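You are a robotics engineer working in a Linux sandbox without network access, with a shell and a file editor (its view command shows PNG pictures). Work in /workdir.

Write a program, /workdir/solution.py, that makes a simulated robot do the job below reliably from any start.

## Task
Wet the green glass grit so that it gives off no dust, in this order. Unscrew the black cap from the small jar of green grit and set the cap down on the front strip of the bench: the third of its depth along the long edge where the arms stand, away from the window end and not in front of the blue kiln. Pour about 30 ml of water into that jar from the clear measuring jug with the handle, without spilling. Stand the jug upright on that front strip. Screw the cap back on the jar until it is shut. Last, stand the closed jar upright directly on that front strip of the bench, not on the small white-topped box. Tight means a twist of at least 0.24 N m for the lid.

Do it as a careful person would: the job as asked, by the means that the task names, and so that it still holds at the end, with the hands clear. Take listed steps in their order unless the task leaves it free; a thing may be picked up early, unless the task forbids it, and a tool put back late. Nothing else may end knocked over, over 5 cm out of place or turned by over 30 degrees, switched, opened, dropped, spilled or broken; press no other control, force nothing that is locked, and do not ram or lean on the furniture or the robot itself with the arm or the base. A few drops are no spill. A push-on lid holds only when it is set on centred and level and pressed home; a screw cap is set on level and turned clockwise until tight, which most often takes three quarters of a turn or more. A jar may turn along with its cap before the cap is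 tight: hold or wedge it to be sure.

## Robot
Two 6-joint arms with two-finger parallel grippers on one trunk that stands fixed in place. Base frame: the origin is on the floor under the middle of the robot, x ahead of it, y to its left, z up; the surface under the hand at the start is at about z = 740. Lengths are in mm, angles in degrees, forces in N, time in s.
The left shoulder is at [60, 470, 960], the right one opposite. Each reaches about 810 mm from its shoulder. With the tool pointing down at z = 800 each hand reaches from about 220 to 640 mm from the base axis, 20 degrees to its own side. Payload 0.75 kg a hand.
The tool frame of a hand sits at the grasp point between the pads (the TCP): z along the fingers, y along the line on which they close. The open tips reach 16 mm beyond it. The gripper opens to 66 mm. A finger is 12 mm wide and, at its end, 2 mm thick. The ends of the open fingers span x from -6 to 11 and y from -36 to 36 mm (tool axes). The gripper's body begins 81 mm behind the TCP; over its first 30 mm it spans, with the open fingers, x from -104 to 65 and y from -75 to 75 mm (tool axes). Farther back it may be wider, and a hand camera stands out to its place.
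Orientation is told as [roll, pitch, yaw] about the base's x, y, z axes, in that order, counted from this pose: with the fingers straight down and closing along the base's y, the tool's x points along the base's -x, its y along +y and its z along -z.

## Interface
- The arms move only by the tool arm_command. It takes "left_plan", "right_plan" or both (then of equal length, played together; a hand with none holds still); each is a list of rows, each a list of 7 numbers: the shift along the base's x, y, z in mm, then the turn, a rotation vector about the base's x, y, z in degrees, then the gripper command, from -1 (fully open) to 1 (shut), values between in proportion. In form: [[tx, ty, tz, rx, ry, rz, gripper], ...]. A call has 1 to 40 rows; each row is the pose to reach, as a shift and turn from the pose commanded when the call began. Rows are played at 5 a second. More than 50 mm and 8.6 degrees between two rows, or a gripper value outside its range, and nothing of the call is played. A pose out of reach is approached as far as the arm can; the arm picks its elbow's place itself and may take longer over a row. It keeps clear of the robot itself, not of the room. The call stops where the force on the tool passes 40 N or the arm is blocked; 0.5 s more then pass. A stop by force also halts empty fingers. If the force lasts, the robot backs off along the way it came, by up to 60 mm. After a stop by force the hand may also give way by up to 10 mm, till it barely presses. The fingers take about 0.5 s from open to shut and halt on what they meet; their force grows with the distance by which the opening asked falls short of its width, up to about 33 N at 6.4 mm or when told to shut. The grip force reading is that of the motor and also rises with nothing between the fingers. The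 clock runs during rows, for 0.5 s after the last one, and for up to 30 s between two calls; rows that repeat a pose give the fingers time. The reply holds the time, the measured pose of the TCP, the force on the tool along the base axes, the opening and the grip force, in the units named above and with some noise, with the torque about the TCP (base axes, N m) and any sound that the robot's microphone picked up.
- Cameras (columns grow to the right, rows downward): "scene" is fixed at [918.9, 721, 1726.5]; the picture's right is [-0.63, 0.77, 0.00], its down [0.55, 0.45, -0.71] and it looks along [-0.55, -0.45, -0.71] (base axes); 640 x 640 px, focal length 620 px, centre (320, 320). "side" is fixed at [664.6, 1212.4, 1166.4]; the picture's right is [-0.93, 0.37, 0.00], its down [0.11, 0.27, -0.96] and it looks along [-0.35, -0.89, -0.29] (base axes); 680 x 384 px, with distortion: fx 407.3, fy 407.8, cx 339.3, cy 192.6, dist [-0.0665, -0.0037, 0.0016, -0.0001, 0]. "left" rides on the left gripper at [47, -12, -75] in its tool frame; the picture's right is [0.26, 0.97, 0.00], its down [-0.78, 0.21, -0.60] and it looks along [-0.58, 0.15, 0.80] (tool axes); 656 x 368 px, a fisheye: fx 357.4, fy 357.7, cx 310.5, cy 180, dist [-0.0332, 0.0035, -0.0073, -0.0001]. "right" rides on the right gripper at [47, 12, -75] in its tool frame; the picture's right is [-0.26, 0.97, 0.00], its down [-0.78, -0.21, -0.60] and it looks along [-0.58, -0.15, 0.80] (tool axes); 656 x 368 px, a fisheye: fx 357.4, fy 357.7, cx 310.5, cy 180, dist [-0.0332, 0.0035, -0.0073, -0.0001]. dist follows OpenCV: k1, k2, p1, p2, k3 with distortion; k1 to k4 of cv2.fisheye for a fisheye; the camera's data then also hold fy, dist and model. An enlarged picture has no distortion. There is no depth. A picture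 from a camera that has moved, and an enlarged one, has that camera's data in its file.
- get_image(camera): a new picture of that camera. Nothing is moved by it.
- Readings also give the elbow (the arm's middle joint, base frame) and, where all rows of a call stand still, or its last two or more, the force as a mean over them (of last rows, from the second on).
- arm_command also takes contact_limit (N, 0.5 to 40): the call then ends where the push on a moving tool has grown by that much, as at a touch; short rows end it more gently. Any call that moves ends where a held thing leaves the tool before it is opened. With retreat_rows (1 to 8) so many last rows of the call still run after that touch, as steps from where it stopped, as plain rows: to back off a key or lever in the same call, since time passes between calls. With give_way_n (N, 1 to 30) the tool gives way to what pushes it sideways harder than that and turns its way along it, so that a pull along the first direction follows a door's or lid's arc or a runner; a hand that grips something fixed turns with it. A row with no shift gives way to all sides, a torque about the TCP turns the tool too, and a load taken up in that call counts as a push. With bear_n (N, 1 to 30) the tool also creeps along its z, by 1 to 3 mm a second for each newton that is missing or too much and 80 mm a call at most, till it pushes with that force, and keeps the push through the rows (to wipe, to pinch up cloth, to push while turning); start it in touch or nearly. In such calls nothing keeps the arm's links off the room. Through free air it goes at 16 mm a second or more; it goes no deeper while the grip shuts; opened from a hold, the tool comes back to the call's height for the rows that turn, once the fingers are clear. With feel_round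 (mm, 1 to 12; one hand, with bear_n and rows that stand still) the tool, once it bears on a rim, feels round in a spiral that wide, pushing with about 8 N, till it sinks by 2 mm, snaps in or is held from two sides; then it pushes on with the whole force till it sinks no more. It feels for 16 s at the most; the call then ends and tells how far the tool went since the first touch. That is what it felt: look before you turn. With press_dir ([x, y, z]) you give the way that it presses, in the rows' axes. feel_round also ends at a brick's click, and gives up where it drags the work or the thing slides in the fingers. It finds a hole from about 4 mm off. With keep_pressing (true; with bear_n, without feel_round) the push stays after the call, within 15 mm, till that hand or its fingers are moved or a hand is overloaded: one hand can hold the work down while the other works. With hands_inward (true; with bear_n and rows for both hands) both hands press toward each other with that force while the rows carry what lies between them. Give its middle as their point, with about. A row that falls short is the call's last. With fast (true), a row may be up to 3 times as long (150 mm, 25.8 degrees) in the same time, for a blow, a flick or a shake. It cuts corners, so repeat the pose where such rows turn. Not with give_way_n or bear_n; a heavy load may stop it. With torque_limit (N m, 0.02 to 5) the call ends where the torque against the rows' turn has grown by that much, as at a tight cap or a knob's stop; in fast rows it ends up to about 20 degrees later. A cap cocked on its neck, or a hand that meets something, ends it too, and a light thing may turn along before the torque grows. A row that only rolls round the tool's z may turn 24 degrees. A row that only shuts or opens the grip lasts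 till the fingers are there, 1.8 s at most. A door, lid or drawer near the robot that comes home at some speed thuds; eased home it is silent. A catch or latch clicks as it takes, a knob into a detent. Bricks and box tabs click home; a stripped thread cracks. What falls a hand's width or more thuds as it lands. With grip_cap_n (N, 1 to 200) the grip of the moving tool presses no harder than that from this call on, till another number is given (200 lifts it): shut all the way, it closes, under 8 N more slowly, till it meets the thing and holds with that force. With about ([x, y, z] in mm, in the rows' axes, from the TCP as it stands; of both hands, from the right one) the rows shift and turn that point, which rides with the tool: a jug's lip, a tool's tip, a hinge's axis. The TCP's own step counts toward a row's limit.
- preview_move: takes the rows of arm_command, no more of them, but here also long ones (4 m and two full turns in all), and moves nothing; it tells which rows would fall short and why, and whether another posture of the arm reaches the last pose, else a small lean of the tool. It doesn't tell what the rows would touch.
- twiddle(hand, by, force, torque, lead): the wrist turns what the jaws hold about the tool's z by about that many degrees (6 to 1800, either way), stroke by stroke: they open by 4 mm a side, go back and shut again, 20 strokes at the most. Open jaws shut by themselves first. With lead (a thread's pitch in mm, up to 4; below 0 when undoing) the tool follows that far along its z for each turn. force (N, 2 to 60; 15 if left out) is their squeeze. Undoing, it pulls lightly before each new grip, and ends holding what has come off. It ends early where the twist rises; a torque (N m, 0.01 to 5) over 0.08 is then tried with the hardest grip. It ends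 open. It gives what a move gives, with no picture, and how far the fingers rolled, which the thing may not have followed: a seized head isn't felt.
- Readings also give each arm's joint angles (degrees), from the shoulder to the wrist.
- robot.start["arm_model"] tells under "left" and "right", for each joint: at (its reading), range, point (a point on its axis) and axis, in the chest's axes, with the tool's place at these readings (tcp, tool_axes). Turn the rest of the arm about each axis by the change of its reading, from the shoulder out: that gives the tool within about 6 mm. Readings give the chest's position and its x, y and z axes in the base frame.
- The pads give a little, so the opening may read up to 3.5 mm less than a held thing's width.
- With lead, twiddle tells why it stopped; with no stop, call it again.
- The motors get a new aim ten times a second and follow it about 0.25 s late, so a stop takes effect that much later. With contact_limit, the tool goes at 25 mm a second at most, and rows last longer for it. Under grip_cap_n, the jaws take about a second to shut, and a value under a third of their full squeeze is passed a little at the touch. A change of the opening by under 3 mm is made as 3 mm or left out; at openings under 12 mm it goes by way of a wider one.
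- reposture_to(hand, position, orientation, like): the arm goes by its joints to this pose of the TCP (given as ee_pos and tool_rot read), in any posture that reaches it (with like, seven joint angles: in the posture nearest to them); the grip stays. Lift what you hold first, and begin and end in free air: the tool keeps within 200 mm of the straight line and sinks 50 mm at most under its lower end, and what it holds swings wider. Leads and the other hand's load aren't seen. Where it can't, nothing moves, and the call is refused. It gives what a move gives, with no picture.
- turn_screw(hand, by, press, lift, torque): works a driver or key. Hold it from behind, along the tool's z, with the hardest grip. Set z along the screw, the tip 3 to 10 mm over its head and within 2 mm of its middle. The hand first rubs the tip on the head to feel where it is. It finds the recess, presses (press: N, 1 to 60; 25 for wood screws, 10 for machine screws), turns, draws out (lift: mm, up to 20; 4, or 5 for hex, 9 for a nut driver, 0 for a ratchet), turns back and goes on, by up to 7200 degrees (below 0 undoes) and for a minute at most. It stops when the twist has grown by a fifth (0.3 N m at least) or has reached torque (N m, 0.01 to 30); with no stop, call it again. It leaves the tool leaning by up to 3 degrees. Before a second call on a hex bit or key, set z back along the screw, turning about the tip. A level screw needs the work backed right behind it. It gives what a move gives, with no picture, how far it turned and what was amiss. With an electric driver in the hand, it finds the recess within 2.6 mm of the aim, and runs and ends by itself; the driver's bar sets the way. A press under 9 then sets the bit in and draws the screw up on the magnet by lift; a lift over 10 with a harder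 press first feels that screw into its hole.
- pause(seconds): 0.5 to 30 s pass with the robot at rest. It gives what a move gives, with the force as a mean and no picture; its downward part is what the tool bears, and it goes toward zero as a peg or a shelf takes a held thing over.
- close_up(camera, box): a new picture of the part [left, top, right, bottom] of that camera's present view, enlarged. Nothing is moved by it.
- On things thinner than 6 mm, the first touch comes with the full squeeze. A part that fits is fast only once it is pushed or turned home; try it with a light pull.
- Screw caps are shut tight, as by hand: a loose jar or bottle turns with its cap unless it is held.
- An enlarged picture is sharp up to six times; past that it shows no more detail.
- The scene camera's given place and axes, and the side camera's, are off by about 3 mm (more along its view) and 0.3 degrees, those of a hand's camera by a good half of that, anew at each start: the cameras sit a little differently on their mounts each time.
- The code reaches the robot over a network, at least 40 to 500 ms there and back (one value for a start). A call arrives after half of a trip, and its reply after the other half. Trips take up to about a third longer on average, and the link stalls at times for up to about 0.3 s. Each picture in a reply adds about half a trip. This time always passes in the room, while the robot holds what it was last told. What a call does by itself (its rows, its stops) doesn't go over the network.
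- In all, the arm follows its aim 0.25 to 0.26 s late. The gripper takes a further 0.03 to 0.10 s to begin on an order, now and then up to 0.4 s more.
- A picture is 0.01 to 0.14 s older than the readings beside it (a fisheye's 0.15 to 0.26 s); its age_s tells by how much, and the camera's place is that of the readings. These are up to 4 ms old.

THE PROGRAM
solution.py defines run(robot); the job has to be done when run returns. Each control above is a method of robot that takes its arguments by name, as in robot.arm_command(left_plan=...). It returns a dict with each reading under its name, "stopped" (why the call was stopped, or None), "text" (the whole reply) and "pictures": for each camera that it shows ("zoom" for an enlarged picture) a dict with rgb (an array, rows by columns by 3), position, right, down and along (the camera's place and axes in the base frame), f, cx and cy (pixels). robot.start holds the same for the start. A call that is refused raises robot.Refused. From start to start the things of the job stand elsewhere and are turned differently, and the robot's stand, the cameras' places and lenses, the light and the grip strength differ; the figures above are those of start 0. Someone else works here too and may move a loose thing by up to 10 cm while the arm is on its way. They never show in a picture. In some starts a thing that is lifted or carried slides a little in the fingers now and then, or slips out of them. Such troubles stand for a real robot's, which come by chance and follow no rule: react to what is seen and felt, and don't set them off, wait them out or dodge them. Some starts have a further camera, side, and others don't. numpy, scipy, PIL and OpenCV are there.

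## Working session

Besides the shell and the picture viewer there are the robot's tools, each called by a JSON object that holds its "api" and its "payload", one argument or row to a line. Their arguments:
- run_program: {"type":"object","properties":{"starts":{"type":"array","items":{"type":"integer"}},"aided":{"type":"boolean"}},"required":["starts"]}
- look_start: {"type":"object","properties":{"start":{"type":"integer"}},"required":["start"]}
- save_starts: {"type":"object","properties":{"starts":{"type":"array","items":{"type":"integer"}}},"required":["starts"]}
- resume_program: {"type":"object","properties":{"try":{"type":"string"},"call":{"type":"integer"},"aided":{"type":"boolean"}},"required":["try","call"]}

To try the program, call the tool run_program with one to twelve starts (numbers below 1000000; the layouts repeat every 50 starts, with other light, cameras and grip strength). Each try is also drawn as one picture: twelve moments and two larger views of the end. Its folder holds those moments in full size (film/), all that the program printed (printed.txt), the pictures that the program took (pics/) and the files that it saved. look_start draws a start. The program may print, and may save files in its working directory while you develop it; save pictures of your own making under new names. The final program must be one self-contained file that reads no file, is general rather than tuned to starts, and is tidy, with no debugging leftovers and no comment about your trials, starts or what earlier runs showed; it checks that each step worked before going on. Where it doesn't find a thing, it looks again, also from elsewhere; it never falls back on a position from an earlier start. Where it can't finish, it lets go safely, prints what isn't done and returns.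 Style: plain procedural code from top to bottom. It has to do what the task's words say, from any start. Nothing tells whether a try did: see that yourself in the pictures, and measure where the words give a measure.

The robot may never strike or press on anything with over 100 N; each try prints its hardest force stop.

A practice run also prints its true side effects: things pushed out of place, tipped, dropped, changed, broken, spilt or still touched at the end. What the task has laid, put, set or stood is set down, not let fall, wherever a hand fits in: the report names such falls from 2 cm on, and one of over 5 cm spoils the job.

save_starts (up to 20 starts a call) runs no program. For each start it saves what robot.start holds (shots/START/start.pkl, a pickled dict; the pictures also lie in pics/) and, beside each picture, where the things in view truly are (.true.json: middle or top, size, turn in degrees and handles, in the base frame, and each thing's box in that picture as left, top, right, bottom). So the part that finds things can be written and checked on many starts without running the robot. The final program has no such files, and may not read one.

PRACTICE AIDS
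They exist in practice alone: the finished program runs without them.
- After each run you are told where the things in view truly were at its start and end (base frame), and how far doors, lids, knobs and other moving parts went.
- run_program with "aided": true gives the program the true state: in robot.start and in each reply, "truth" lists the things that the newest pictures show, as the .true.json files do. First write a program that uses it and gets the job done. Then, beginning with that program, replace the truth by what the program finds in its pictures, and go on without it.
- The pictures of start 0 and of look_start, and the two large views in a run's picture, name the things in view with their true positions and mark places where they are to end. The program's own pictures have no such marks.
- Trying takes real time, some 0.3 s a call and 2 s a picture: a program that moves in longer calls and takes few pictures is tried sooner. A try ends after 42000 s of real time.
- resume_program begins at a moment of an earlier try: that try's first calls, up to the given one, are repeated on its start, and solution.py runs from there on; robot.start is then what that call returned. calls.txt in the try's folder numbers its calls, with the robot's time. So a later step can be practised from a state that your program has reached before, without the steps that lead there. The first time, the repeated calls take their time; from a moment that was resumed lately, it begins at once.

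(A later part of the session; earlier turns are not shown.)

```bash
cd /workdir && cat see.py && cat job0.py && cat devt.py
```

```text
from arm import *


def box_outline(box):
    """Points along the edges of the box's white top, and the outward direction at each."""
    t = np.linspace(-.92, .92, 24)
    points = [[55 * s, 85 * a, 0] for s in (1, -1) for a in t] + [[55 * a, 85 * s, 0] for s in (1, -1) for a in t]
    outward = np.repeat([[1., 0, 0], [-1, 0, 0], [0, 1, 0], [0, -1, 0]], len(t), 0)
    R = turn([0, 0, box[2]])
    return np.array(points) @ R.T + at_height(box, BOX_TOP), outward @ R.T


def fit_box(picture, camera, x, prior):
    """Refines x until camera(x) shows the box's top where the picture does; None if too little of it is seen."""
    points, outward = box_outline(S['box'])
    white = picture['rgb'].min(2).astype(np.float32)
    for reach in (14, 7, 3, 2):
        view = camera(x)
        uv = project(view, points)
        along = project(view, points + np.cross(UP, outward)) - uv
        n = along[:, ::-1] * [1, -1] / (np.linalg.norm(along, axis=1)[:, None] + 1e-9)
        n *= np.sign(((project(view, points + outward) - uv) * n).sum(1))[:, None]
        s = np.arange(-reach, reach + .01, .25)
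        far, near, past, beyond = (sample(white, uv[:, None] + n[:, None] * (s + d)[:, None]) for d in (-3, -.8, .8, 2.5))
        level = np.percentile(sample(white, project(view, points - 6 * outward)), 80)
        drop = (near - past) * (far > .72 * level) * (beyond < .93 * far)
        edge = uv + n * s[drop.argmax(1)][:, None]
        good = (drop.max(1) > .06 * level) & inside(picture, edge)

        def miss(x):
            return ((project(camera(x), points) - edge) * n).sum(1)[good]
        x = least_squares(lambda x: np.r_[miss(x), prior * x], x, loss='cauchy', f_scale=reach / 4).x
    good[good] = abs(miss(x)) < .8
    print('   box', np.round(x, 1), good.reshape(4, -1).sum(1))  # dev
    return x if good.reshape(4, -1).sum(1).min() >= 7 and good.sum() >= 50 else None


def sight_box(hand):
    """Measures the hand's true pose from the box in its picture and refits the arm's calibration."""
    picture, tcp = look(hand), pose(hand)[0]
    spread = 4 if S['sights'][hand] else 12
    points, outward = box_outline(S['box'])
    soft = cv2.GaussianBlur(picture['rgb'].min(2).astype(np.float32), (0, 0), 2)
    offsets = np.arange(-spread, spread + .1, .75) * picture['f'] / 57.3
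    shifts = np.stack(np.meshgrid(offsets, offsets), -1).reshape(-1, 1, 2)
    best, seen = -np.inf, None
    for angle in np.arange(-spread, spread + .1, 2.):
        view = shifted(picture, 0, turn(angle * picture['along']), picture['position'])
        score = np.minimum(sample(soft, project(view, points - 5 * outward) + shifts)
                           - sample(soft, project(view, points + 5 * outward) + shifts), 80).mean(1)
        if score.max() > best:
            best, seen = score.max(), project(view, points) + shifts[score.argmax()]

    def camera(x):
        return shifted(picture, x[:3], turn(x[3:]), tcp)
    prior = np.repeat([.02, .03], 3)
    x = least_squares(lambda x: np.r_[(project(camera(x), points) - seen).ravel() * .05, 3 * prior * x], np.zeros(6)).x
    x = fit_box(picture, camera, x, prior)
    if x is None or norm(x[:3]) > (14 if S['sights'][hand] else 45):
        return False
    P, R = forward(hand, joints(hand), S['errors'][hand])
    S['sights'][hand] = S['sights'][hand][-5:] + [(joints(hand), P + x[:3], turn(x[3:]) @ R)]

    def miss(errors):
        terms = []
        for q, P, R in S['sights'][hand]:
            p, r = forward(hand, q, errors)
            terms.append(np.r_[(p - P) / 2, rotvec(r @ R.T) / .4])
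        return np.concatenate(terms[:-1] + [4 * terms[-1], errors / [.7, .7, .7, 3, 2, 5, 4, 4, 4, 6, 6, 4]])
    S['errors'][hand] = least_squares(miss, S['errors'][hand]).x
    return True
from see import *
from devt import checkpoint
LIP=np.array([-71,0,144.3])
def true(name):
    if name not in S['truth']: look('scene')
    return S['truth'][name]
def find_jar(hand):
    look(hand); t=true('green frit jar'); S['jar']=at_height(t['centre'],t['foot_top_z'][0]); zoom(hand,S['jar']+45*UP,70); return S['jar']
def find_jug(hand):
    look(hand); t=true('measuring jug'); a=at_height(t['centre'],BENCH)-14*heading(t['yaw']); zoom(hand,a+80*UP,150); return a,t['yaw']
def find_cap(hand):
    look(hand); t=true('lid'); c=at_height(t['centre'],t['foot_top_z'][0]); zoom(hand,c+7*UP,50); return c
def hover(hand,point,back,z,spin=0.):
    c=course_to(hand,point)
    q,m=inverse(hand,at_height(point,z)-back*heading(c),aim(c,90,spin),np.array([joints(hand)[0],10,90,0,70,spin]))
    travel(hand,q)
def set_down(hand,P,R):
    move(hand,P+22*UP,R)
    for _ in range(3):
        if not move(hand,P-3*UP,R,step=4,contact_limit=8) or pose(hand)[0][2]<P[2]+3: break
def survey():
    S['box']=np.r_[true('dark lens box')['centre'][:2],0]; box=at_height(S['box'],BOX_TOP)
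    look('scene'); zoom('scene',box,150)
    hover('right',box,120,1056); sight_box('right'); find_jar('right')
    hover('left',box,240,1080); sight_box('left')
    x=box[0]+55; S['spot']=np.array([x,max(box[1]+265,470-np.sqrt(490**2-(x-60)**2)),BENCH])
    S['park']=np.array([box[0]+10,box[1]-165,BENCH])
def ready_jug():
    axis,yaw=find_jug('left')
    for _ in range(3):
        hover('left',axis,130,1070); axis,yaw=find_jug('left')
        want=course_to('left',S['spot'])+102
        if norm(axis-S['spot'])<25 and abs(wrap(yaw-want))<10: S['jug']=axis,yaw; return
        options=[]
        for side in (50,90,130,-50,-90,-130):
          for swing in (wrap(want-yaw),wrap(want-yaw)-360*np.sign(wrap(want-yaw))):
            for flip in (90,-90):
                A=axis+58*heading(yaw+side)+128*UP; B=S['spot']+58*heading(want+side)+128*UP
                spin=wrap(course_to('left',A)-(yaw+side+flip)); end=spin-swing+course_to('left',B)-course_to('left',A)
                far=max(norm((p-SHOULDER['left'])[:2]) for p in (A,B))
                options.append((max(abs(spin),abs(end),140)+3*max(far,520)+.3*abs(swing)+.1*abs(spin),A,B,spin,end,swing))
        _,A,B,spin,end,swing=min(options,key=lambda o:o[0]); print(A,B,spin,end,swing)
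        R=aim(course_to('left',A),90,spin)
        fingers('left',44,1)
        hover('left',A,0,A[2]+80,spin); look('left'); look('scene')
        move('left',A+40*UP,R,within=3); move('left',A,R,step=15)
        fingers('left',0,5); look('left')
        move('left',A+22*UP,R,step=10); look('left'); look('scene')
        centre=S['spot']+150*UP; arm_=B-S['spot']; R2=turn([0,0,swing])@R
        n=int(max(norm(S['spot']-axis)/25,1)); poses=[(A+22*UP+(S['spot']-axis)*s,turn([0,0,0])@R) for s in eased(n)]
        a=A-axis
        poses+=[(S['spot']+turn([0,0,swing*s])@a+22*UP,turn([0,0,swing*s])@R) for s in eased(int(abs(swing)/7)+1)]
        follow('left',through('left',poses)); look('left'); look('scene')
        set_down('left',B,R2); fingers('left',44)
        shift('left',90*UP); fingers('left',66,1); axis=S['spot']
def jar_pose(jar,back,up):
    R=aim(course_to('left',jar)+11,22,180)
    return jar+38*UP-(3+back)*R[:,2]+up*UP,R
def hold_jar():
    q,m=inverse('left',*jar_pose(S['jar'],90,120),np.array([66,25,90,70,-22,115.]))
    if joints('left')[4]>0: reposture('left',q)
    else: travel('left',q)
    fingers('left',66,1)
    sight_box('left'); jar=find_jar('left')
    move('left',*jar_pose(jar,75,15)); jar=find_jar('left')
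    move('left',*jar_pose(jar,45,0),within=2.5)
    move('left',*jar_pose(jar,0,0),step=12,within=2.5)
    fingers('left',0,5); look('left')
def let_go_jar():
    fingers('left',66); R=pose('left')[1]
    shift('left',-70*R[:,2]+10*UP,step=20); shift('left',-20*R[:,2]+130*UP)
def take_cap(cap,spin):
    hover('right',cap,0,cap[2]+100,spin); cap=find_cap('right')
    R=aim(course_to('right',cap),90,spin)
    move('right',cap+50*UP,R,within=2); cap=find_cap('right')
    move('right',cap+18*UP,R,step=10,within=2)
    fingers('right',0,5); look('right')
def open_jar():
    cap=find_cap('right'); take_cap(cap,160); look('left')
    roll('right',-16,step=2);  roll('right',-304,rise=3.5); look('left')
    shift('right',12*UP,step=4); look('left'); shift('right',35*UP); look('left'); look('right')
    spin=joints('right')[5]; P=S['park']+18*UP
    hover('right',P,0,925,spin); set_down('right',P,aim(course_to('right',P),90,spin))
    fingers('right',66); shift('right',80*UP); S['cap']=find_cap('right')
def watch_pose():
    jar=S['jar']; R=aim(115,50); q,m=inverse('right',jar+105*UP-150*heading(115),R,np.array([15,15,105,40,60,-105.])); print(q,m)
    shift('right',110*UP); travel('right',q); sight_box('right'); find_jar('right')
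def handle_pose(back,up):
    axis,yaw=S['jug']; R=aim(yaw-90,6)
    return axis+95*heading(yaw)+98*UP+(4-back)*R[:,2]+up*UP,R
def take_jug():
    fingers('left',36,1)
    travel('left',inverse('left',*handle_pose(60,130),np.array([30,5,150,5,-65,0.]))[0])
    move('left',*handle_pose(55,0),within=2.5); look('left'); look('right'); zoom('right',S['jug'][0]+70*UP,130)
    t=true('measuring jug'); S['jug']=at_height(t['centre'],BENCH)-14*heading(t['yaw']),t['yaw']
    move('left',*handle_pose(0,0),step=12,within=2.5); fingers('left',0,5); look('left')
    P,R=pose('left'); axis,yaw=S['jug']; S['hold']=R.T@(axis-P),R.T@turn([0,0,yaw])@turn([0,-2.5,0])
    S['stand']=P,R
    shift('left',25*UP,step=8); look('left'); look('right')
def pour_pose(tilt,height,behind=9):
    psi=course_to('left',S['jar'])+107; J=turn([0,0,psi])@turn([0,-tilt,0]); p,r=S['hold']
    R=J@r.T; return S['jar']+(73+height)*UP+behind*heading(psi)-J@LIP-R@p,R
def bring_jug():
    shift('left',130*UP)
    travel('left',inverse('left',*pour_pose(0,170),np.array([48,35,85,5,-25,0.]))[0],step=30)
    follow('left',through('left',[pour_pose(50*s,170-130*s) for s in eased(14)]))
    look('right'); zoom('right',S['jar']+130*UP,130); look('left')
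    follow('left',through('left',[pour_pose(50+10*s,40-28*s) for s in eased(7)]))
    look('right'); zoom('right',S['jar']+130*UP,130); look('scene')
def pour():
    zoom('right',S['jar']+45*UP,65)
    for tilt in np.arange(61,69.1,.5):
        move('left',*pour_pose(tilt,9)); zoom('right',S['jar']+45*UP,65)
    move('left',*pour_pose(60,12),step=8,swing=2); zoom('right',S['jar']+45*UP,65)
def return_jug():
    follow('left',through('left',[pour_pose(60-60*s,12+158*min(1,s*1.15)) for s in eased(16)]))
    P,R=S['stand']; R=turn(2.5*R[:,2])@R
    travel('left',inverse('left',P+130*UP,R,np.array([30,5,140,5,-55,0.]))[0],step=30)
    set_down('left',P,R); fingers('left',36); look('left'); look('scene'); zoom('scene',S['jug'][0]+70*UP,120)
    shift('left',-60*R[:,2],step=15); shift('left',150*UP); look('right')
def close_jar():
    take_cap(S['cap'],-165); shift('right',170*UP); look('right')
    jar=S['jar']; hover('right',jar,0,960,-165); jar=find_jar('right'); R=aim(course_to('right',jar),90,-165)
    move('right',jar+105*UP,R,within=1.5); look('left'); look('right')
    checkpoint('over')
    move('right',jar+83*UP,R,step=3); look('left')
    for k in range(11):
        roll('right',30,rise=-.3,step=6); look('left')
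    checkpoint('turned')
def body():
    survey(); look('scene'); zoom('scene',S['spot']+70*UP,200); ready_jug(); look('scene'); zoom('scene',S['jug'][0]+70*UP,120); checkpoint('ready')
    hold_jar(); open_jar(); let_go_jar(); checkpoint('open')
    watch_pose(); take_jug(); checkpoint('jug'); bring_jug(); checkpoint('brought'); pour(); return_jug(); checkpoint('poured')
    shift('right',60*UP); hover('right',S['cap'],0,930,-165); hold_jar(); close_jar()
"""dev only: logging wrappers"""
import sys, pickle, traceback, numpy as np
import arm
from arm import S
LOG=[]
def install(*mods):
    raw_call, raw_look, raw_zoom = arm.call, arm.look, arm.zoom
    def call(control, **a):
        r=raw_call(control, **a); S['calls']=S.get('calls',0)+1
        if 'truth' in r:
            jars=[t for t in r['truth'] if t['name']=='lid']
            T={t['name']:t for t in r['truth'] if t['name']!='lid'}
            for t in jars:
                if t['centre'][0]<S.get('jarx',600)+200: T['lid']=t
            S['truth']=T
        if control not in ('get_image','close_up'):
            h='left' if 'left_plan' in a or a.get('hand')=='left' else 'right'
            f=sys._getframe(1); names=[]
            while f and len(names)<3:
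                if f.f_code.co_name not in ('follow','call'): names.append(f.f_code.co_name)
                f=f.f_back
            p,R=arm.pose(h)
            print('%3d %5.1f %s %-22s'%(S['calls'],r['t'],h[0],'<'.join(names[:2])),np.round(p,1),'q',arm.joints(h),'F',r[h+'_wrist_force'],r[h+'_wrist_torque'],'o',r[h+'_opening'])
            extra=[l for l in r['text'].split('\n') if not l.startswith(('left_','right_','chest','t:')) and 'joints allow' not in l and 'stops so far' not in l]
            if extra: print('   >>',extra)
            watch()
        return r
    def keep(cam,p):
        LOG.append(dict(tag=sys._getframe(2).f_code.co_name,camera=cam,call=S['calls'],picture=p,truth=S.get('truth'),errors=dict(S['errors']),box=S.get('box'),
            now={k:v for k,v in S['now'].items() if k not in('pictures','truth')},poses={h:arm.pose(h) for h in('left','right')})); watch()
    def look(c): p=raw_look(c); keep(c,p); return p
    def zoom(c,*a): p=raw_zoom(c,*a); keep(c+'_zoom',p); return p
    for m in (arm,)+mods: m.call,m.look,m.zoom=call,look,zoom
LAST={}
def watch():
    o=''
    for n in ('green frit jar','lid','measuring jug','dark lens box'):
        t=S.get('truth',{}).get(n)
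        if not t: continue
        v=[*t['centre'],t['yaw'],t['tilt']]
        if n not in LAST or np.abs(np.array(v)-LAST[n]).max()>1.5:
            LAST[n]=v; o+='  %s %s'%(n.split()[-1],[int(x) for x in v])
    if o: print('         true'+o)
def dev(body):
    np.set_printoptions(precision=1,suppress=True,linewidth=250)
    out,sys.stdout=sys.stdout,open('out.txt','w')
    st=S['robot'].start
    if 'truth' in st and 'truth' not in S:
        S['truth']={t['name']:t for t in st['truth'] if t['name']!='lid'}; S['jarx']=S['truth']['green frit jar']['centre'][0]
    try: body()
    except Exception:
        traceback.print_exc(file=sys.stdout); traceback.print_exc(file=out,limit=-2)
    sys.stdout.flush(); sys.stdout=out
    pickle.dump(LOG,open('log.pkl','wb'))
    pickle.dump({k:v for k,v in S.items() if k!='robot'},open('state.pkl','wb'))
def checkpoint(name):
    print('CHECKPOINT',name,S['calls'])
    pickle.dump({k:v for k,v in S.items() if k!='robot'},open('cp_%s.pkl'%name,'wb'))
def restore(robot,run,name):
    S.update(pickle.load(open('/workdir/runs/%s/cp_%s.pkl'%(run,name),'rb')),robot=robot)
    if 'left_ee_pos' in robot.start: S['now']=robot.start
def offline(run,name=None):
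    np.set_printoptions(precision=1,suppress=True,linewidth=250)
    S.update(pickle.load(open('/workdir/runs/%s/%s.pkl'%(run,'cp_'+name if name else 'state'),'rb')))
    return pickle.load(open('/workdir/runs/%s/log.pkl'%run,'rb'))
```

```bash
cd /workdir && cat vis.py && cat lib.py && cat sheet.py && cat t5.py && cat solution.py && ls runs runs/016_start0 && tail -75 runs/016_start0/out.txt
```

```text
from lib import *
from ana1 import samp, moved
def field(p,blur=1.0):
    g=cv2.GaussianBlur(np.log(p['rgb'].astype(np.float32)+15),(0,0),.9)
    gx,gy=cv2.Sobel(g,-1,1,0),cv2.Sobel(g,-1,0,1)
    xx,yy,xy=(gx*gx).sum(2),(gy*gy).sum(2),(gx*gy).sum(2)
    n=xx+yy+5*np.median(xx+yy)+1e-6
    return cv2.GaussianBlur(np.dstack([(xx-yy)/n,2*xy/n]),(0,0),blur)
def normals(p,P,T):
    uv=proj(p,P); t=proj(p,P+.3*T)-uv; t/=np.linalg.norm(t,axis=-1,keepdims=True)+1e-9
    return uv,np.stack([t[...,1],-t[...,0]],-1)
def resp(F,uv,n):
    f=samp(F,uv); return f[...,0]*(n[...,0]**2-n[...,1]**2)+f[...,1]*2*n[...,0]*n[...,1]
def fit(pics,model,x,reaches=(12,6,3,2),prior=None):
    Fs=[field(p) for p in pics]
    for reach in reaches:
        obs=[]
        for i,(p,F) in enumerate(zip(pics,Fs)):
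            P,T=model(x,i); uv,n=normals(p,P,T); s=np.arange(-reach,reach+.01,.25)
            r=resp(F,uv[:,None]+n[:,None]*s[:,None],n[:,None])
            k=(r*np.exp(-.5*(s/reach)**2)).argmax(1); w=np.clip(r[np.arange(len(k)),k]-.1,0,1)
            obs.append((uv+n*s[k][:,None],n,w))
        def f(x):
            o=[((proj(p,model(x,i)[0])-e)*n).sum(1)*w**.5 for i,(p,(e,n,w)) in enumerate(zip(pics,obs))]
            return np.concatenate(o+([prior(x)] if prior else []))
        x=least_squares(f,x,loss='cauchy',f_scale=reach/4).x
    return x
def draw(p,P,col=(0,255,0),im=None):
    im=p['rgb'][...,::-1].copy() if im is None else im
    for u,v in proj(p,P).reshape(-1,2):
        if 0<=u<im.shape[1] and 0<=v<im.shape[0]: im[int(v),int(u)]=col; im[int(v),max(0,int(u)-1)]=col
    return im
def ring(r,z,a):
    return np.c_[r*np.cos(a),r*np.sin(a),z+0*a],np.c_[-np.sin(a),np.cos(a),0*a]
import numpy as np, cv2
from scipy.spatial.transform import Rotation as Rot
from scipy.optimize import least_squares
R0=np.diag([-1.,1.,-1.])
def rv(v): return Rot.from_rotvec(np.asarray(v,float),degrees=True).as_matrix()
def vr(R): return Rot.from_matrix(R).as_rotvec(degrees=True)
def pose(r,h): return np.array(r[h+'_ee_pos'],float), Rot.from_euler('xyz',r[h+'_tool_rot'],degrees=True).as_matrix()@R0
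def rpy(R): return Rot.from_matrix(R@R0).as_euler('xyz',degrees=True)
def axes(p): return np.array([p['right'],p['down'],p['along']],float)
def proj(p,P):
    d=(np.asarray(P,float)-p['position'])@axes(p).T
    x,y,z=d[...,0],d[...,1],d[...,2]
    m=p.get('model')
    if m=='fisheye':
        r=np.hypot(x,y)+1e-9; t=np.arctan2(r,z); k=p['dist']
        td=t*(1+k[0]*t**2+k[1]*t**4+k[2]*t**6+k[3]*t**8); a,b=x*td/r,y*td/r
    else:
        a,b=x/z,y/z
        if m=='radial':
            k=p['dist']; r2=a*a+b*b; g=1+k[0]*r2+k[1]*r2*r2+k[4]*r2**3
            a,b=a*g+2*k[2]*a*b+k[3]*(r2+2*a*a), b*g+k[2]*(r2+2*b*b)+2*k[3]*a*b
    return np.stack([p['cx']+p['f']*a,p['cy']+p.get('fy',p['f'])*b],-1)
def ray(p,uv):
    uv=np.asarray(uv,float); a=(uv[...,0]-p['cx'])/p['f']; b=(uv[...,1]-p['cy'])/p.get('fy',p['f'])
    m=p.get('model')
    if m=='fisheye':
        td=np.hypot(a,b)+1e-9; t=td.copy(); k=p['dist']
        for _ in range(8): t=td/(1+k[0]*t**2+k[1]*t**4+k[2]*t**6+k[3]*t**8)
        d=np.stack([a/td*np.sin(t),b/td*np.sin(t),np.cos(t)],-1)
    else:
        if m=='radial':
            k=p['dist']; a0,b0=a,b
            for _ in range(8):
                r2=a*a+b*b; g=1+k[0]*r2+k[1]*r2*r2+k[4]*r2**3
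                a,b=(a0-2*k[2]*a*b-k[3]*(r2+2*a*a))/g,(b0-k[2]*(r2+2*b*b)-2*k[3]*a*b)/g
        d=np.stack([a,b,np.ones_like(a)],-1)
    d=d@axes(p); return d/np.linalg.norm(d,axis=-1,keepdims=True)
def hit(p,uv,z):
    d=ray(p,uv); return p['position']+d*((z-p['position'][2])/d[...,2])[...,None]
def fk(M,q,links=False):
    R=np.eye(3); t=np.zeros(3); pts=[]
    for a,c,q0,q1 in zip(M['axis'],M['point'],M['at'],q):
        c=np.array(c); pts.append(R@c+t)
        if not np.any(a): continue
        a=np.array(a)/np.linalg.norm(a); Q=rv(a*(q1-q0)); t=t+R@(c-Q@c); R=R@Q
    P=R@M['tcp']+t+[0,0,960]; T=R@np.array(M['tool_axes']).T
    return (P,T,np.array(pts)+[0,0,960]) if links else (P,T)
def ik(M,P,R,q0=None):
    idx=[0,1,3,4,5,6]; q0=np.array(M['at'] if q0 is None else q0,float); rg=np.array(M['range'])[idx]
    def full(x): q=np.zeros(7); q[idx]=x; return q
    def f(x):
        p,T=fk(M,full(x)); return np.r_[p-P,3*vr(T@R.T)]
    s=least_squares(f,np.clip(q0[idx],rg[:,0]+.1,rg[:,1]-.1),bounds=(rg[:,0],rg[:,1]))
    return full(s.x),np.linalg.norm(s.fun)
def tool(head,down,roll=0):
    """heading of the fingers, their dip below level, roll about them (0: camera below/behind)"""
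    return rv([0,0,head])@rv([0,down-90,0])@R0@rv([0,0,roll])
def loadpic(path):
    import json
    p=json.load(open(path[:-4]+'.json'))
    for k in ('position','right','down','along','dist'):
        if k in p: p[k]=np.array(p[k],float)
    p['rgb']=cv2.imread(path)[...,::-1].copy(); return p
def montage(ims,cols,path,size=None):
    ims=[cv2.imread(i) if isinstance(i,str) else i for i in ims]
    if size: ims=[cv2.resize(i,None,fx=size/i.shape[1],fy=size/i.shape[1],interpolation=cv2.INTER_AREA if size<i.shape[1] else cv2.INTER_CUBIC) for i in ims]
    w=max(i.shape[1] for i in ims); rows=[]
    for k in range(0,len(ims),cols):
        row=ims[k:k+cols]; h=max(i.shape[0] for i in row); o=np.zeros((h,w*cols,3),np.uint8)
        for j,i in enumerate(row): o[:i.shape[0],j*w:j*w+i.shape[1]]=i if i.ndim==3 else i[...,None]
        rows.append(o)
    cv2.imwrite(path,np.vstack(rows))
class Bot:
    def __init__(s,robot):
        s.robot=robot; s.r=robot.start; s.grip={'left':-1,'right':-1}; s.log=[]
        s.cmd={h:pose(s.r,h) for h in ('left','right')}
    def pose(s,h): return pose(s.r,h)
    def shift(s,h,d=(0,0,0),turn=(0,0,0),step=30,dstep=6,hold=0,grip=None,ease=True,**kw):
        if grip is not None: s.grip[h]=grip
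        d=np.array(d,float); turn=np.array(turn,float)
        n=int(max(1,np.ceil(np.linalg.norm(d)/step),np.ceil(np.linalg.norm(turn)/dstep)))
        if n>40-hold:
            s.shift(h,d/2,turn/2,step,dstep,0,**kw); return s.shift(h,d/2,turn/2,step,dstep,hold,**kw)
        rows=[[*map(float,d*k/n),*map(float,turn*k/n),s.grip[h]] for k in range(1,n+1)]
        s.r=s.robot.arm_command(**{h+'_plan':rows+[rows[-1]]*hold},**kw)
        s.cmd[h]=(s.cmd[h][0]+d,rv(turn)@s.cmd[h][1])
        if s.r['stopped']: print('STOP',s.r['stopped'])
        return s.r
    def go(s,h,P,R,fix=1,tol=1.0,**kw):
        for i in range(fix+1):
            p,T=s.pose(h); d=np.array(P)-p; t=vr(R@T.T)
            if i and np.linalg.norm(d)<tol and np.linalg.norm(t)<.5: break
            s.shift(h,d,t,**kw)
            p,T=s.pose(h)
            print(h,i,'err',np.round(p-P,1),np.round(vr(T@R.T),1),'sag',np.round(p-s.cmd[h][0],1),np.round(vr(T@s.cmd[h][1].T),1),'q',s.r[h+'_joint angles'],'F',s.r[h+'_wrist_force'])
            if s.r['stopped']: break
    def pic(s,c,tag=None):
        r=s.robot.get_image(camera=c); p=r['pictures'][c]; s.log.append((tag,c,p,{k:v for k,v in s.r.items() if k not in('pictures','truth')},r.get('truth'))); return p
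    def zoom(s,c,P,half,tag=None):
        p=s.last(c); u,v=proj(p,P); h=half*p['f']/np.linalg.norm(np.array(P)-p['position'])
        H,W=p['rgb'].shape[:2]
        r=s.robot.close_up(camera=c,box=[float(max(0,u-h)),float(max(0,v-h)),float(min(W,u+h)),float(min(H,v+h))]); z=r['pictures']['zoom']
        s.log.append((tag,c+'_zoom',z,{k:v for k,v in s.r.items() if k not in('pictures','truth')},r.get('truth'))); return z
    def last(s,c):
        p=dict(s.robot.start['pictures'][c]) if c in s.robot.start['pictures'] else None
        if c in('left','right'):
            P,R=s.pose(c); k=1 if c=='right' else -1
            A=np.array([[-.2588*k,.9659,0],[-.7766,-.2081*k,-.5946],[-.5743,-.1539*k,.8040]])@R.T
            p.update(position=P+R@[47,12*k,-75],right=A[0],down=A[1],along=A[2])
        return p
    def save(s,name='log.pkl'):
        import pickle; pickle.dump((s.robot.start,s.log),open(name,'wb'))
import sys,pickle,cv2
from lib import montage
def sheet(run,sel=None,cols=3,size=520,out='view/a.png'):
    L=pickle.load(open(f'runs/{run}/log.pkl','rb')); ims=[]
    for i,e in enumerate(L):
        if sel is not None and not sel(i,e): continue
        im=e['picture']['rgb'][...,::-1].copy(); cv2.putText(im,f"{i} c{e['call']} {e['camera']} {e['tag']}",(4,20),0,.7,(0,255,255),2); ims.append(im)
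    montage(ims,cols,out,size)
if __name__=='__main__':
    run=sys.argv[1]; sel=eval('lambda i,e:'+(sys.argv[2] if len(sys.argv)>2 else 'True'))
    sheet(run,sel,*[int(a) for a in sys.argv[3:5]])
from arm import *
import pickle,vis
from lib import montage
L=pickle.load(open('runs/013_start34/log.pkl','rb'))
p=L[1]['picture']; a=np.radians(np.arange(0,360,6.))
def model(x,i):
    P1,T1=vis.ring(22,60,a); b=np.radians(bearing(p['position']-[376,-151,0])+np.arange(-70,70,5.)); P2,T2=vis.ring(25,1,b)
    return np.r_[P1,P2]+[x[0],x[1],806+x[2]],np.r_[T1,T2]
x=vis.fit([p],model,np.array([376,-151,0.])); print(x)
im=vis.draw(p,model(x,0)[0])[::-1,::-1]
jar=np.array([x[0],x[1],806+x[2]])
def chart(p):
    t=bearing(p['position']-jar); z=np.arange(-2,50,.2)
    P=jar+23.5*heading(t+np.arange(-65,65.1,.5))[None]+z[:,None,None]*UP
    return sample(np.log(cv2.GaussianBlur(p['rgb'].astype(np.float32),(0,0),1)+8),project(p,P))
ref=chart(p); ims=[];ds=[]
for i in (1,6,8,10,12,14):
    c=chart(L[i]['picture']); 
    g=lambda c:c[...,1]
    W=np.eye(2,3,dtype=np.float32); cv2.findTransformECC(g(ref),g(c),W,cv2.MOTION_TRANSLATION); print(W[:,2])
    c=cv2.warpAffine(c,W,c.shape[1::-1],flags=cv2.INTER_LINEAR|cv2.WARP_INVERSE_MAP,borderMode=cv2.BORDER_REPLICATE)
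    d=c-ref; ims.append(np.clip(np.exp(c[::-1,:,::-1])*1.5,0,255).astype(np.uint8)); ds.append(np.clip(128+400*d[::-1,:,::-1],0,255).astype(np.uint8))
montage(ims+ds+[im[130:600,130:560]],6,'view/a.png',310)
import sys; sys.path.insert(0,'/workdir')
import arm, see, job0, devt
def run(robot):
    arm.begin(robot); devt.install(see,job0); devt.dev(job0.body)
runs:
003_start0
004_start0
004_start7
005_start0
005_start3
005_start7
006_start14
006_start20
006_start29
007_start0
008_start34
009_start34
010_start34
011_start34
012_start34
013_start34
014_start0
014_start3
014_start7
015_start0
015_start3
016_start0

runs/016_start0:
calls.txt
cp_brought.pkl
cp_jug.pkl
cp_open.pkl
cp_over.pkl
cp_poured.pkl
cp_ready.pkl
cp_turned.pkl
film
film.png
log.pkl
out.txt
pics
printed.txt
solution.py
state.pkl
146 160.5 l move<pour              [ 465.8  -20.2 1023.9] q [ 55.3  28.5  94.5  30.8 -33.2 -91.4] F [0.6, 0.6, -11.4] [0.26, 0.24, -0.25] o 5.6
         true  jug [456, -20, 938, 47, 67]
148 161.5 l move<pour              [ 465.8  -22.4 1027. ] q [ 55.4  28.5  94.   30.5 -32.7 -91.5] F [-2.7, 0.5, -11.6] [-0.26, -0.22, 0.23] o 5.6
         true  jug [456, -23, 941, 47, 67]
150 162.5 l move<pour              [ 466.1  -22.1 1027.4] q [ 55.5  28.5  93.9  31.6 -32.7 -93. ] F [1.4, 1.8, -11.1] [0.26, 0.26, -0.24] o 5.6
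152 163.6 l move<pour              [ 464.7  -23.2 1028.7] q [ 55.7  28.4  93.8  31.8 -32.8 -93.7] F [4.2, -4.1, -10.4] [0.22, 0.25, -0.26] o 5.6
         true  jug [456, -22, 943, 47, 68]
154 165.8 l move<pour              [ 477.2   -9.7 1019.4] q [ 53.1  28.4  95.3  25.9 -32.1 -80.2] F [2.1, -4.2, 0.3] [-0.22, -0.26, 0.23] o 5.6
         true  jug [460, -17, 935, 46, 60]
156 170.3 l return_jug<body        [ 508.2   21.6 1004.9] q [ 44.7  27.8  96.8   0.3 -27.1   0.5] F [1.3, -2.2, 2.6] [0.23, -0.18, 0.06] o 5.6
         true  jug [446, -31, 978, 45, 0]
157 173.0 l travel<return_jug      [477.2 240.9 976.6] q [ 26.2  10.5 134.8  -7.  -48.3   1. ] F [12.6, -8.0, -10.9] [0.38, 0.2, 0.12] o 5.6
         true  jug [431, 178, 944, 58, 4]
158 174.8 l move<set_down          [475.2 244.3 864.3] q [ 26.   32.9 134.   -5.3 -69.1  -2. ] F [-7.8, 5.1, 8.1] [0.42, 0.23, -0.09] o 5.6
         true  jug [429, 181, 832, 58, 4]
159 177.3 l move<set_down          [482.1 242.  842.4] q [ 25.7  39.3 130.8  -5.8 -74.2  -0.5] F [-6.2, 6.1, 12.3] [0.0, 0.79, -0.32] o 5.9
         true  jug [434, 179, 814, 57, 1]
160 178.7 l fingers<return_jug     [480.7 240.8 838.6] q [ 25.6  39.8 130.7  -6.4 -74.2  -1.8] F [-3.7, 2.9, 8.8] [0.2, 0.32, -0.04] o 35.7
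         true  jug [434, 177, 812, 57, 0]
164 181.6 l move<shift             [432.3 268.9 848.5] q [ 24.5  36.6 142.5  -7.4 -82.9  -2.7] F [7.2, -4.0, -13.7] [0.19, 0.35, 0.06] o 35.7
165 184.1 l move<shift             [433.9 268.2 998.8] q [ 24.3  -0.3 144.6 -10.1 -48.3   2.8] F [-1.3, 1.6, -12.4] [-0.2, -0.28, 0.04] o 35.7
CHECKPOINT poured 166
167 185.9 r move<shift             [ 446.9 -238.6  967.1] q [  15.3   23.7   83.6   37.8   84.5 -113.1] F [0.0, 1.0, -8.8] [0.15, -0.31, -0.25] o 66.1
168 189.5 r travel<hover           [ 385.  -266.7  932. ] q [  32.     8.7  104.1   -0.2   67.4 -171. ] F [13.5, 7.6, 0.5] [-0.18, 0.4, -0.06] o 66.1
169 195.5 l travel<hold_jar        [348.6 -13.5 980.8] q [ 65.3  17.  108.7  58.5 -21.1 120.7] F [-6.8, 11.9, 2.2] [-0.11, -0.23, 0.32] o 35.7
170 196.5 l travel<hold_jar        [335.  -27.1 980.8] q [ 67.   17.6 107.1  62.3 -19.8 124.2] F [-6.0, 13.8, 1.1] [-0.06, -0.28, 0.2] o 35.7
171 198.4 l fingers<hold_jar       [334.6 -27.7 980.1] q [ 67.   17.7 107.1  61.9 -19.7 124.5] F [2.3, -2.7, 2.2] [0.08, 0.34, -0.27] o 65.8
   box [-0.4  0.1  0.2  0.1 -0.   0. ] [20 24 24 24]
175 201.3 l move<hold_jar          [332.8 -45.2 889. ] q [ 66.5  31.2 107.3  31.2 -28.  157.7] F [-5.6, 8.9, 5.9] [0.22, 0.32, -0.1] o 65.8
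178 203.1 l move<hold_jar          [352.3 -67.8 860. ] q [ 65.6  38.8  99.3  31.4 -27.1 156.5] F [-7.0, 13.6, 3.9] [-0.22, -0.25, 0.08] o 65.8
179 204.9 l move<hold_jar          [379.5 -98.6 844.4] q [ 64.1  46.1  87.9  32.  -23.4 154.6] F [-9.0, 15.2, 4.9] [-0.19, -0.26, 0.1] o 65.8
180 206.8 l fingers<hold_jar       [380.9 -98.6 844.6] q [ 64.1  46.2  87.6  33.3 -23.2 153.4] F [-5.8, 10.4, 3.5] [-0.16, -0.19, 0.04] o 49.7
         true  jar [384, -100, 843, -90, 0]
182 209.0 r travel<hover           [ 389.6 -265.3  836.8] q [  32.4   19.1  109.8   -1.4   52.1 -169.3] F [1.8, 0.5, 5.4] [-0.16, 0.4, -0.03] o 66.1
185 210.9 r move<take_cap          [ 389.5 -266.1  791.6] q [  32.1   24.7  111.6   -1.    44.5 -169.8] F [2.2, 2.4, 6.5] [-0.27, 0.26, 0.01] o 66.1
186 211.8 r move<take_cap          [ 389.8 -265.   787.4] q [  32.4   25.4  111.5   -1.5   44.  -170.1] F [-5.8, -5.1, 3.9] [-0.13, 0.38, -0.06] o 66.1
187 212.6 r move<take_cap          [ 390.2 -264.4  790.1] q [  32.4   25.   111.5   -1.3   44.1 -169.8] F [7.5, 5.5, -8.9] [0.17, -0.41, 0.11] o 66.1
190 215.3 r move<take_cap          [ 388.1 -266.   759.7] q [  32.4   29.1  112.2   -1.2   39.6 -169.5] F [-1.0, 0.3, 5.7] [-0.19, 0.36, -0.07] o 66.1
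191 216.1 r move<take_cap          [ 390.1 -266.3  756.4] q [  32.1   29.8  111.7   -1.2   39.4 -170.2] F [-9.8, -4.3, 6.4] [-0.3, 0.25, 0.0] o 66.1
192 216.9 r move<take_cap          [ 392.5 -264.9  757.8] q [  32.2   29.7  111.6   -1.3   39.1 -169.6] F [6.2, 3.5, -9.2] [0.09, -0.05, -0.06] o 66.1
193 217.8 r move<take_cap          [ 389.2 -264.8  758.7] q [  32.3   29.3  112.    -1.1   39.2 -169.9] F [7.0, 3.2, -9.0] [0.15, -0.36, 0.04] o 66.1
194 219.6 r fingers<take_cap       [ 387.9 -264.1  758.7] q [  32.4   29.3  112.1   -0.6   39.4 -170.5] F [8.6, 6.0, -2.0] [0.01, -0.13, 0.05] o 42.3
         true  lid [389, -262, 747, -142, 0]
196 222.5 r move<shift             [ 389.4 -262.9  929.5] q [  32.7   10.3  102.5   -1.3   68.  -169.6] F [0.4, 0.5, -7.9] [0.14, -0.35, 0.0] o 42.3
         true  lid [391, -262, 917, -142, 0]
198 225.1 r travel<hover           [ 379.9 -100.7  957.3] q [  49.3   27.5   70.6   -0.9   82.6 -170.1] F [-11.0, -14.0, -3.6] [0.29, -0.17, 0.0] o 42.3
         true  lid [382, -99, 946, -125, 0]
201 227.0 r move<close_jar         [ 384.2 -100.9  912.2] q [  49.    30.    75.3   -1.    75.4 -170.1] F [0.7, 2.0, 5.3] [-0.2, 0.33, -0.03] o 42.3
         true  lid [386, -99, 900, -125, 0]
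CHECKPOINT over 203
204 230.5 r move<close_jar         [386.4 -99.5 895.5] q [  49.    30.9   77.    -1.5   72.  -169.9] F [7.1, 8.2, 17.5] [-0.22, 0.53, -0.05] o 42.3
         true  jar [384, -100, 841, -90, 0]  lid [388, -98, 884, -125, 1]
206 232.5 r roll<close_jar         [ 386.4 -100.4  895.3] q [  49.3   30.9   77.    -2.1   71.8 -140.3] F [2.2, 2.4, 12.8] [-0.3, 0.2, 0.07] o 42.3
         true  lid [389, -99, 884, -154, 2]
208 234.6 r roll<close_jar         [ 387.4 -102.7  895. ] q [  49.1   31.1   76.9   -2.5   71.9 -110.1] F [-3.2, -4.2, 9.0] [0.26, -0.13, 0.03] o 42.3
         true  lid [391, -103, 884, 177, 5]
210 236.7 r roll<close_jar         [ 389.1 -107.8  894.8] q [ 48.7  31.4  76.4  -3.1  72.9 -80.2] F [5.7, -0.4, 13.2] [-0.02, 0.25, 0.09] o 42.3
         true  lid [392, -110, 883, 147, 5]
212 238.7 r roll<close_jar         [ 389.7 -113.1  894.7] q [ 48.2  31.6  76.   -3.1  74.3 -50.8] F [-5.6, -15.0, 12.1] [-0.11, 0.08, 0.28] o 42.3
         true  lid [391, -117, 884, 117, 5]
214 240.9 r roll<close_jar         [ 389.7 -114.   895.1] q [ 47.9  31.8  75.7  -2.8  74.9 -21.1] F [-2.9, -13.7, 14.0] [-0.46, 0.32, 0.29] o 42.3
         true  lid [389, -118, 884, 88, 6]
216 243.2 r roll<close_jar         [ 388.1 -110.5  894.6] q [47.7 31.8 75.7 -1.9 74.6  8.8] F [-2.9, -11.8, 12.8] [-0.3, 0.28, 0.09] o 42.3
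         true  jar [385, -98, 842, -92, 3]  lid [385, -115, 884, 59, 4]
218 245.2 r roll<close_jar         [ 385.2 -103.6  893.4] q [48.1 32.  75.6 -0.8 74.2 38.2] F [1.2, -4.4, 16.9] [-0.11, 0.38, 0.25] o 42.7
         true  lid [381, -106, 884, 30, 6]
220 247.2 r roll<close_jar         [ 382.6 -100.8  893.6] q [48.3 31.6 76.3 -0.4 73.6 67.9] F [-5.4, -11.4, 19.1] [0.33, -0.16, 0.24] o 42.3
         true  lid [378, -101, 884, 1, 6]
222 249.2 r roll<close_jar         [378.4 -93.8 893.6] q [49.1 31.3 76.7  0.1 72.6 98.5] F [0.6, 3.0, 15.4] [-0.23, 0.13, 0.14] o 42.3
         true  jar [387, -96, 842, -93, 2]  lid [375, -92, 884, -29, 7]
224 251.3 r roll<close_jar         [381.5 -92.2 893.7] q [ 49.2  31.1  77.1  -0.2  71.4 128.7] F [6.8, 13.1, 17.5] [-0.34, 0.18, 0.19] o 42.3
         true  lid [380, -88, 884, -58, 8]
226 253.3 r roll<close_jar         [384.8 -94.2 893.8] q [ 49.2  31.   77.3  -0.9  70.9 159.2] F [-1.6, 1.6, 7.1] [0.35, -0.15, 0.13] o 42.3
         true  jar [385, -97, 842, -93, 2]  lid [386, -90, 884, -88, 9]
CHECKPOINT turned 227
```

```bash
cd /workdir && python3 sheet.py 016_start0 'i in (88,89,91,92,93,94,95,96,97,98,101,104)' 3 640
```

```text
(no output)
```

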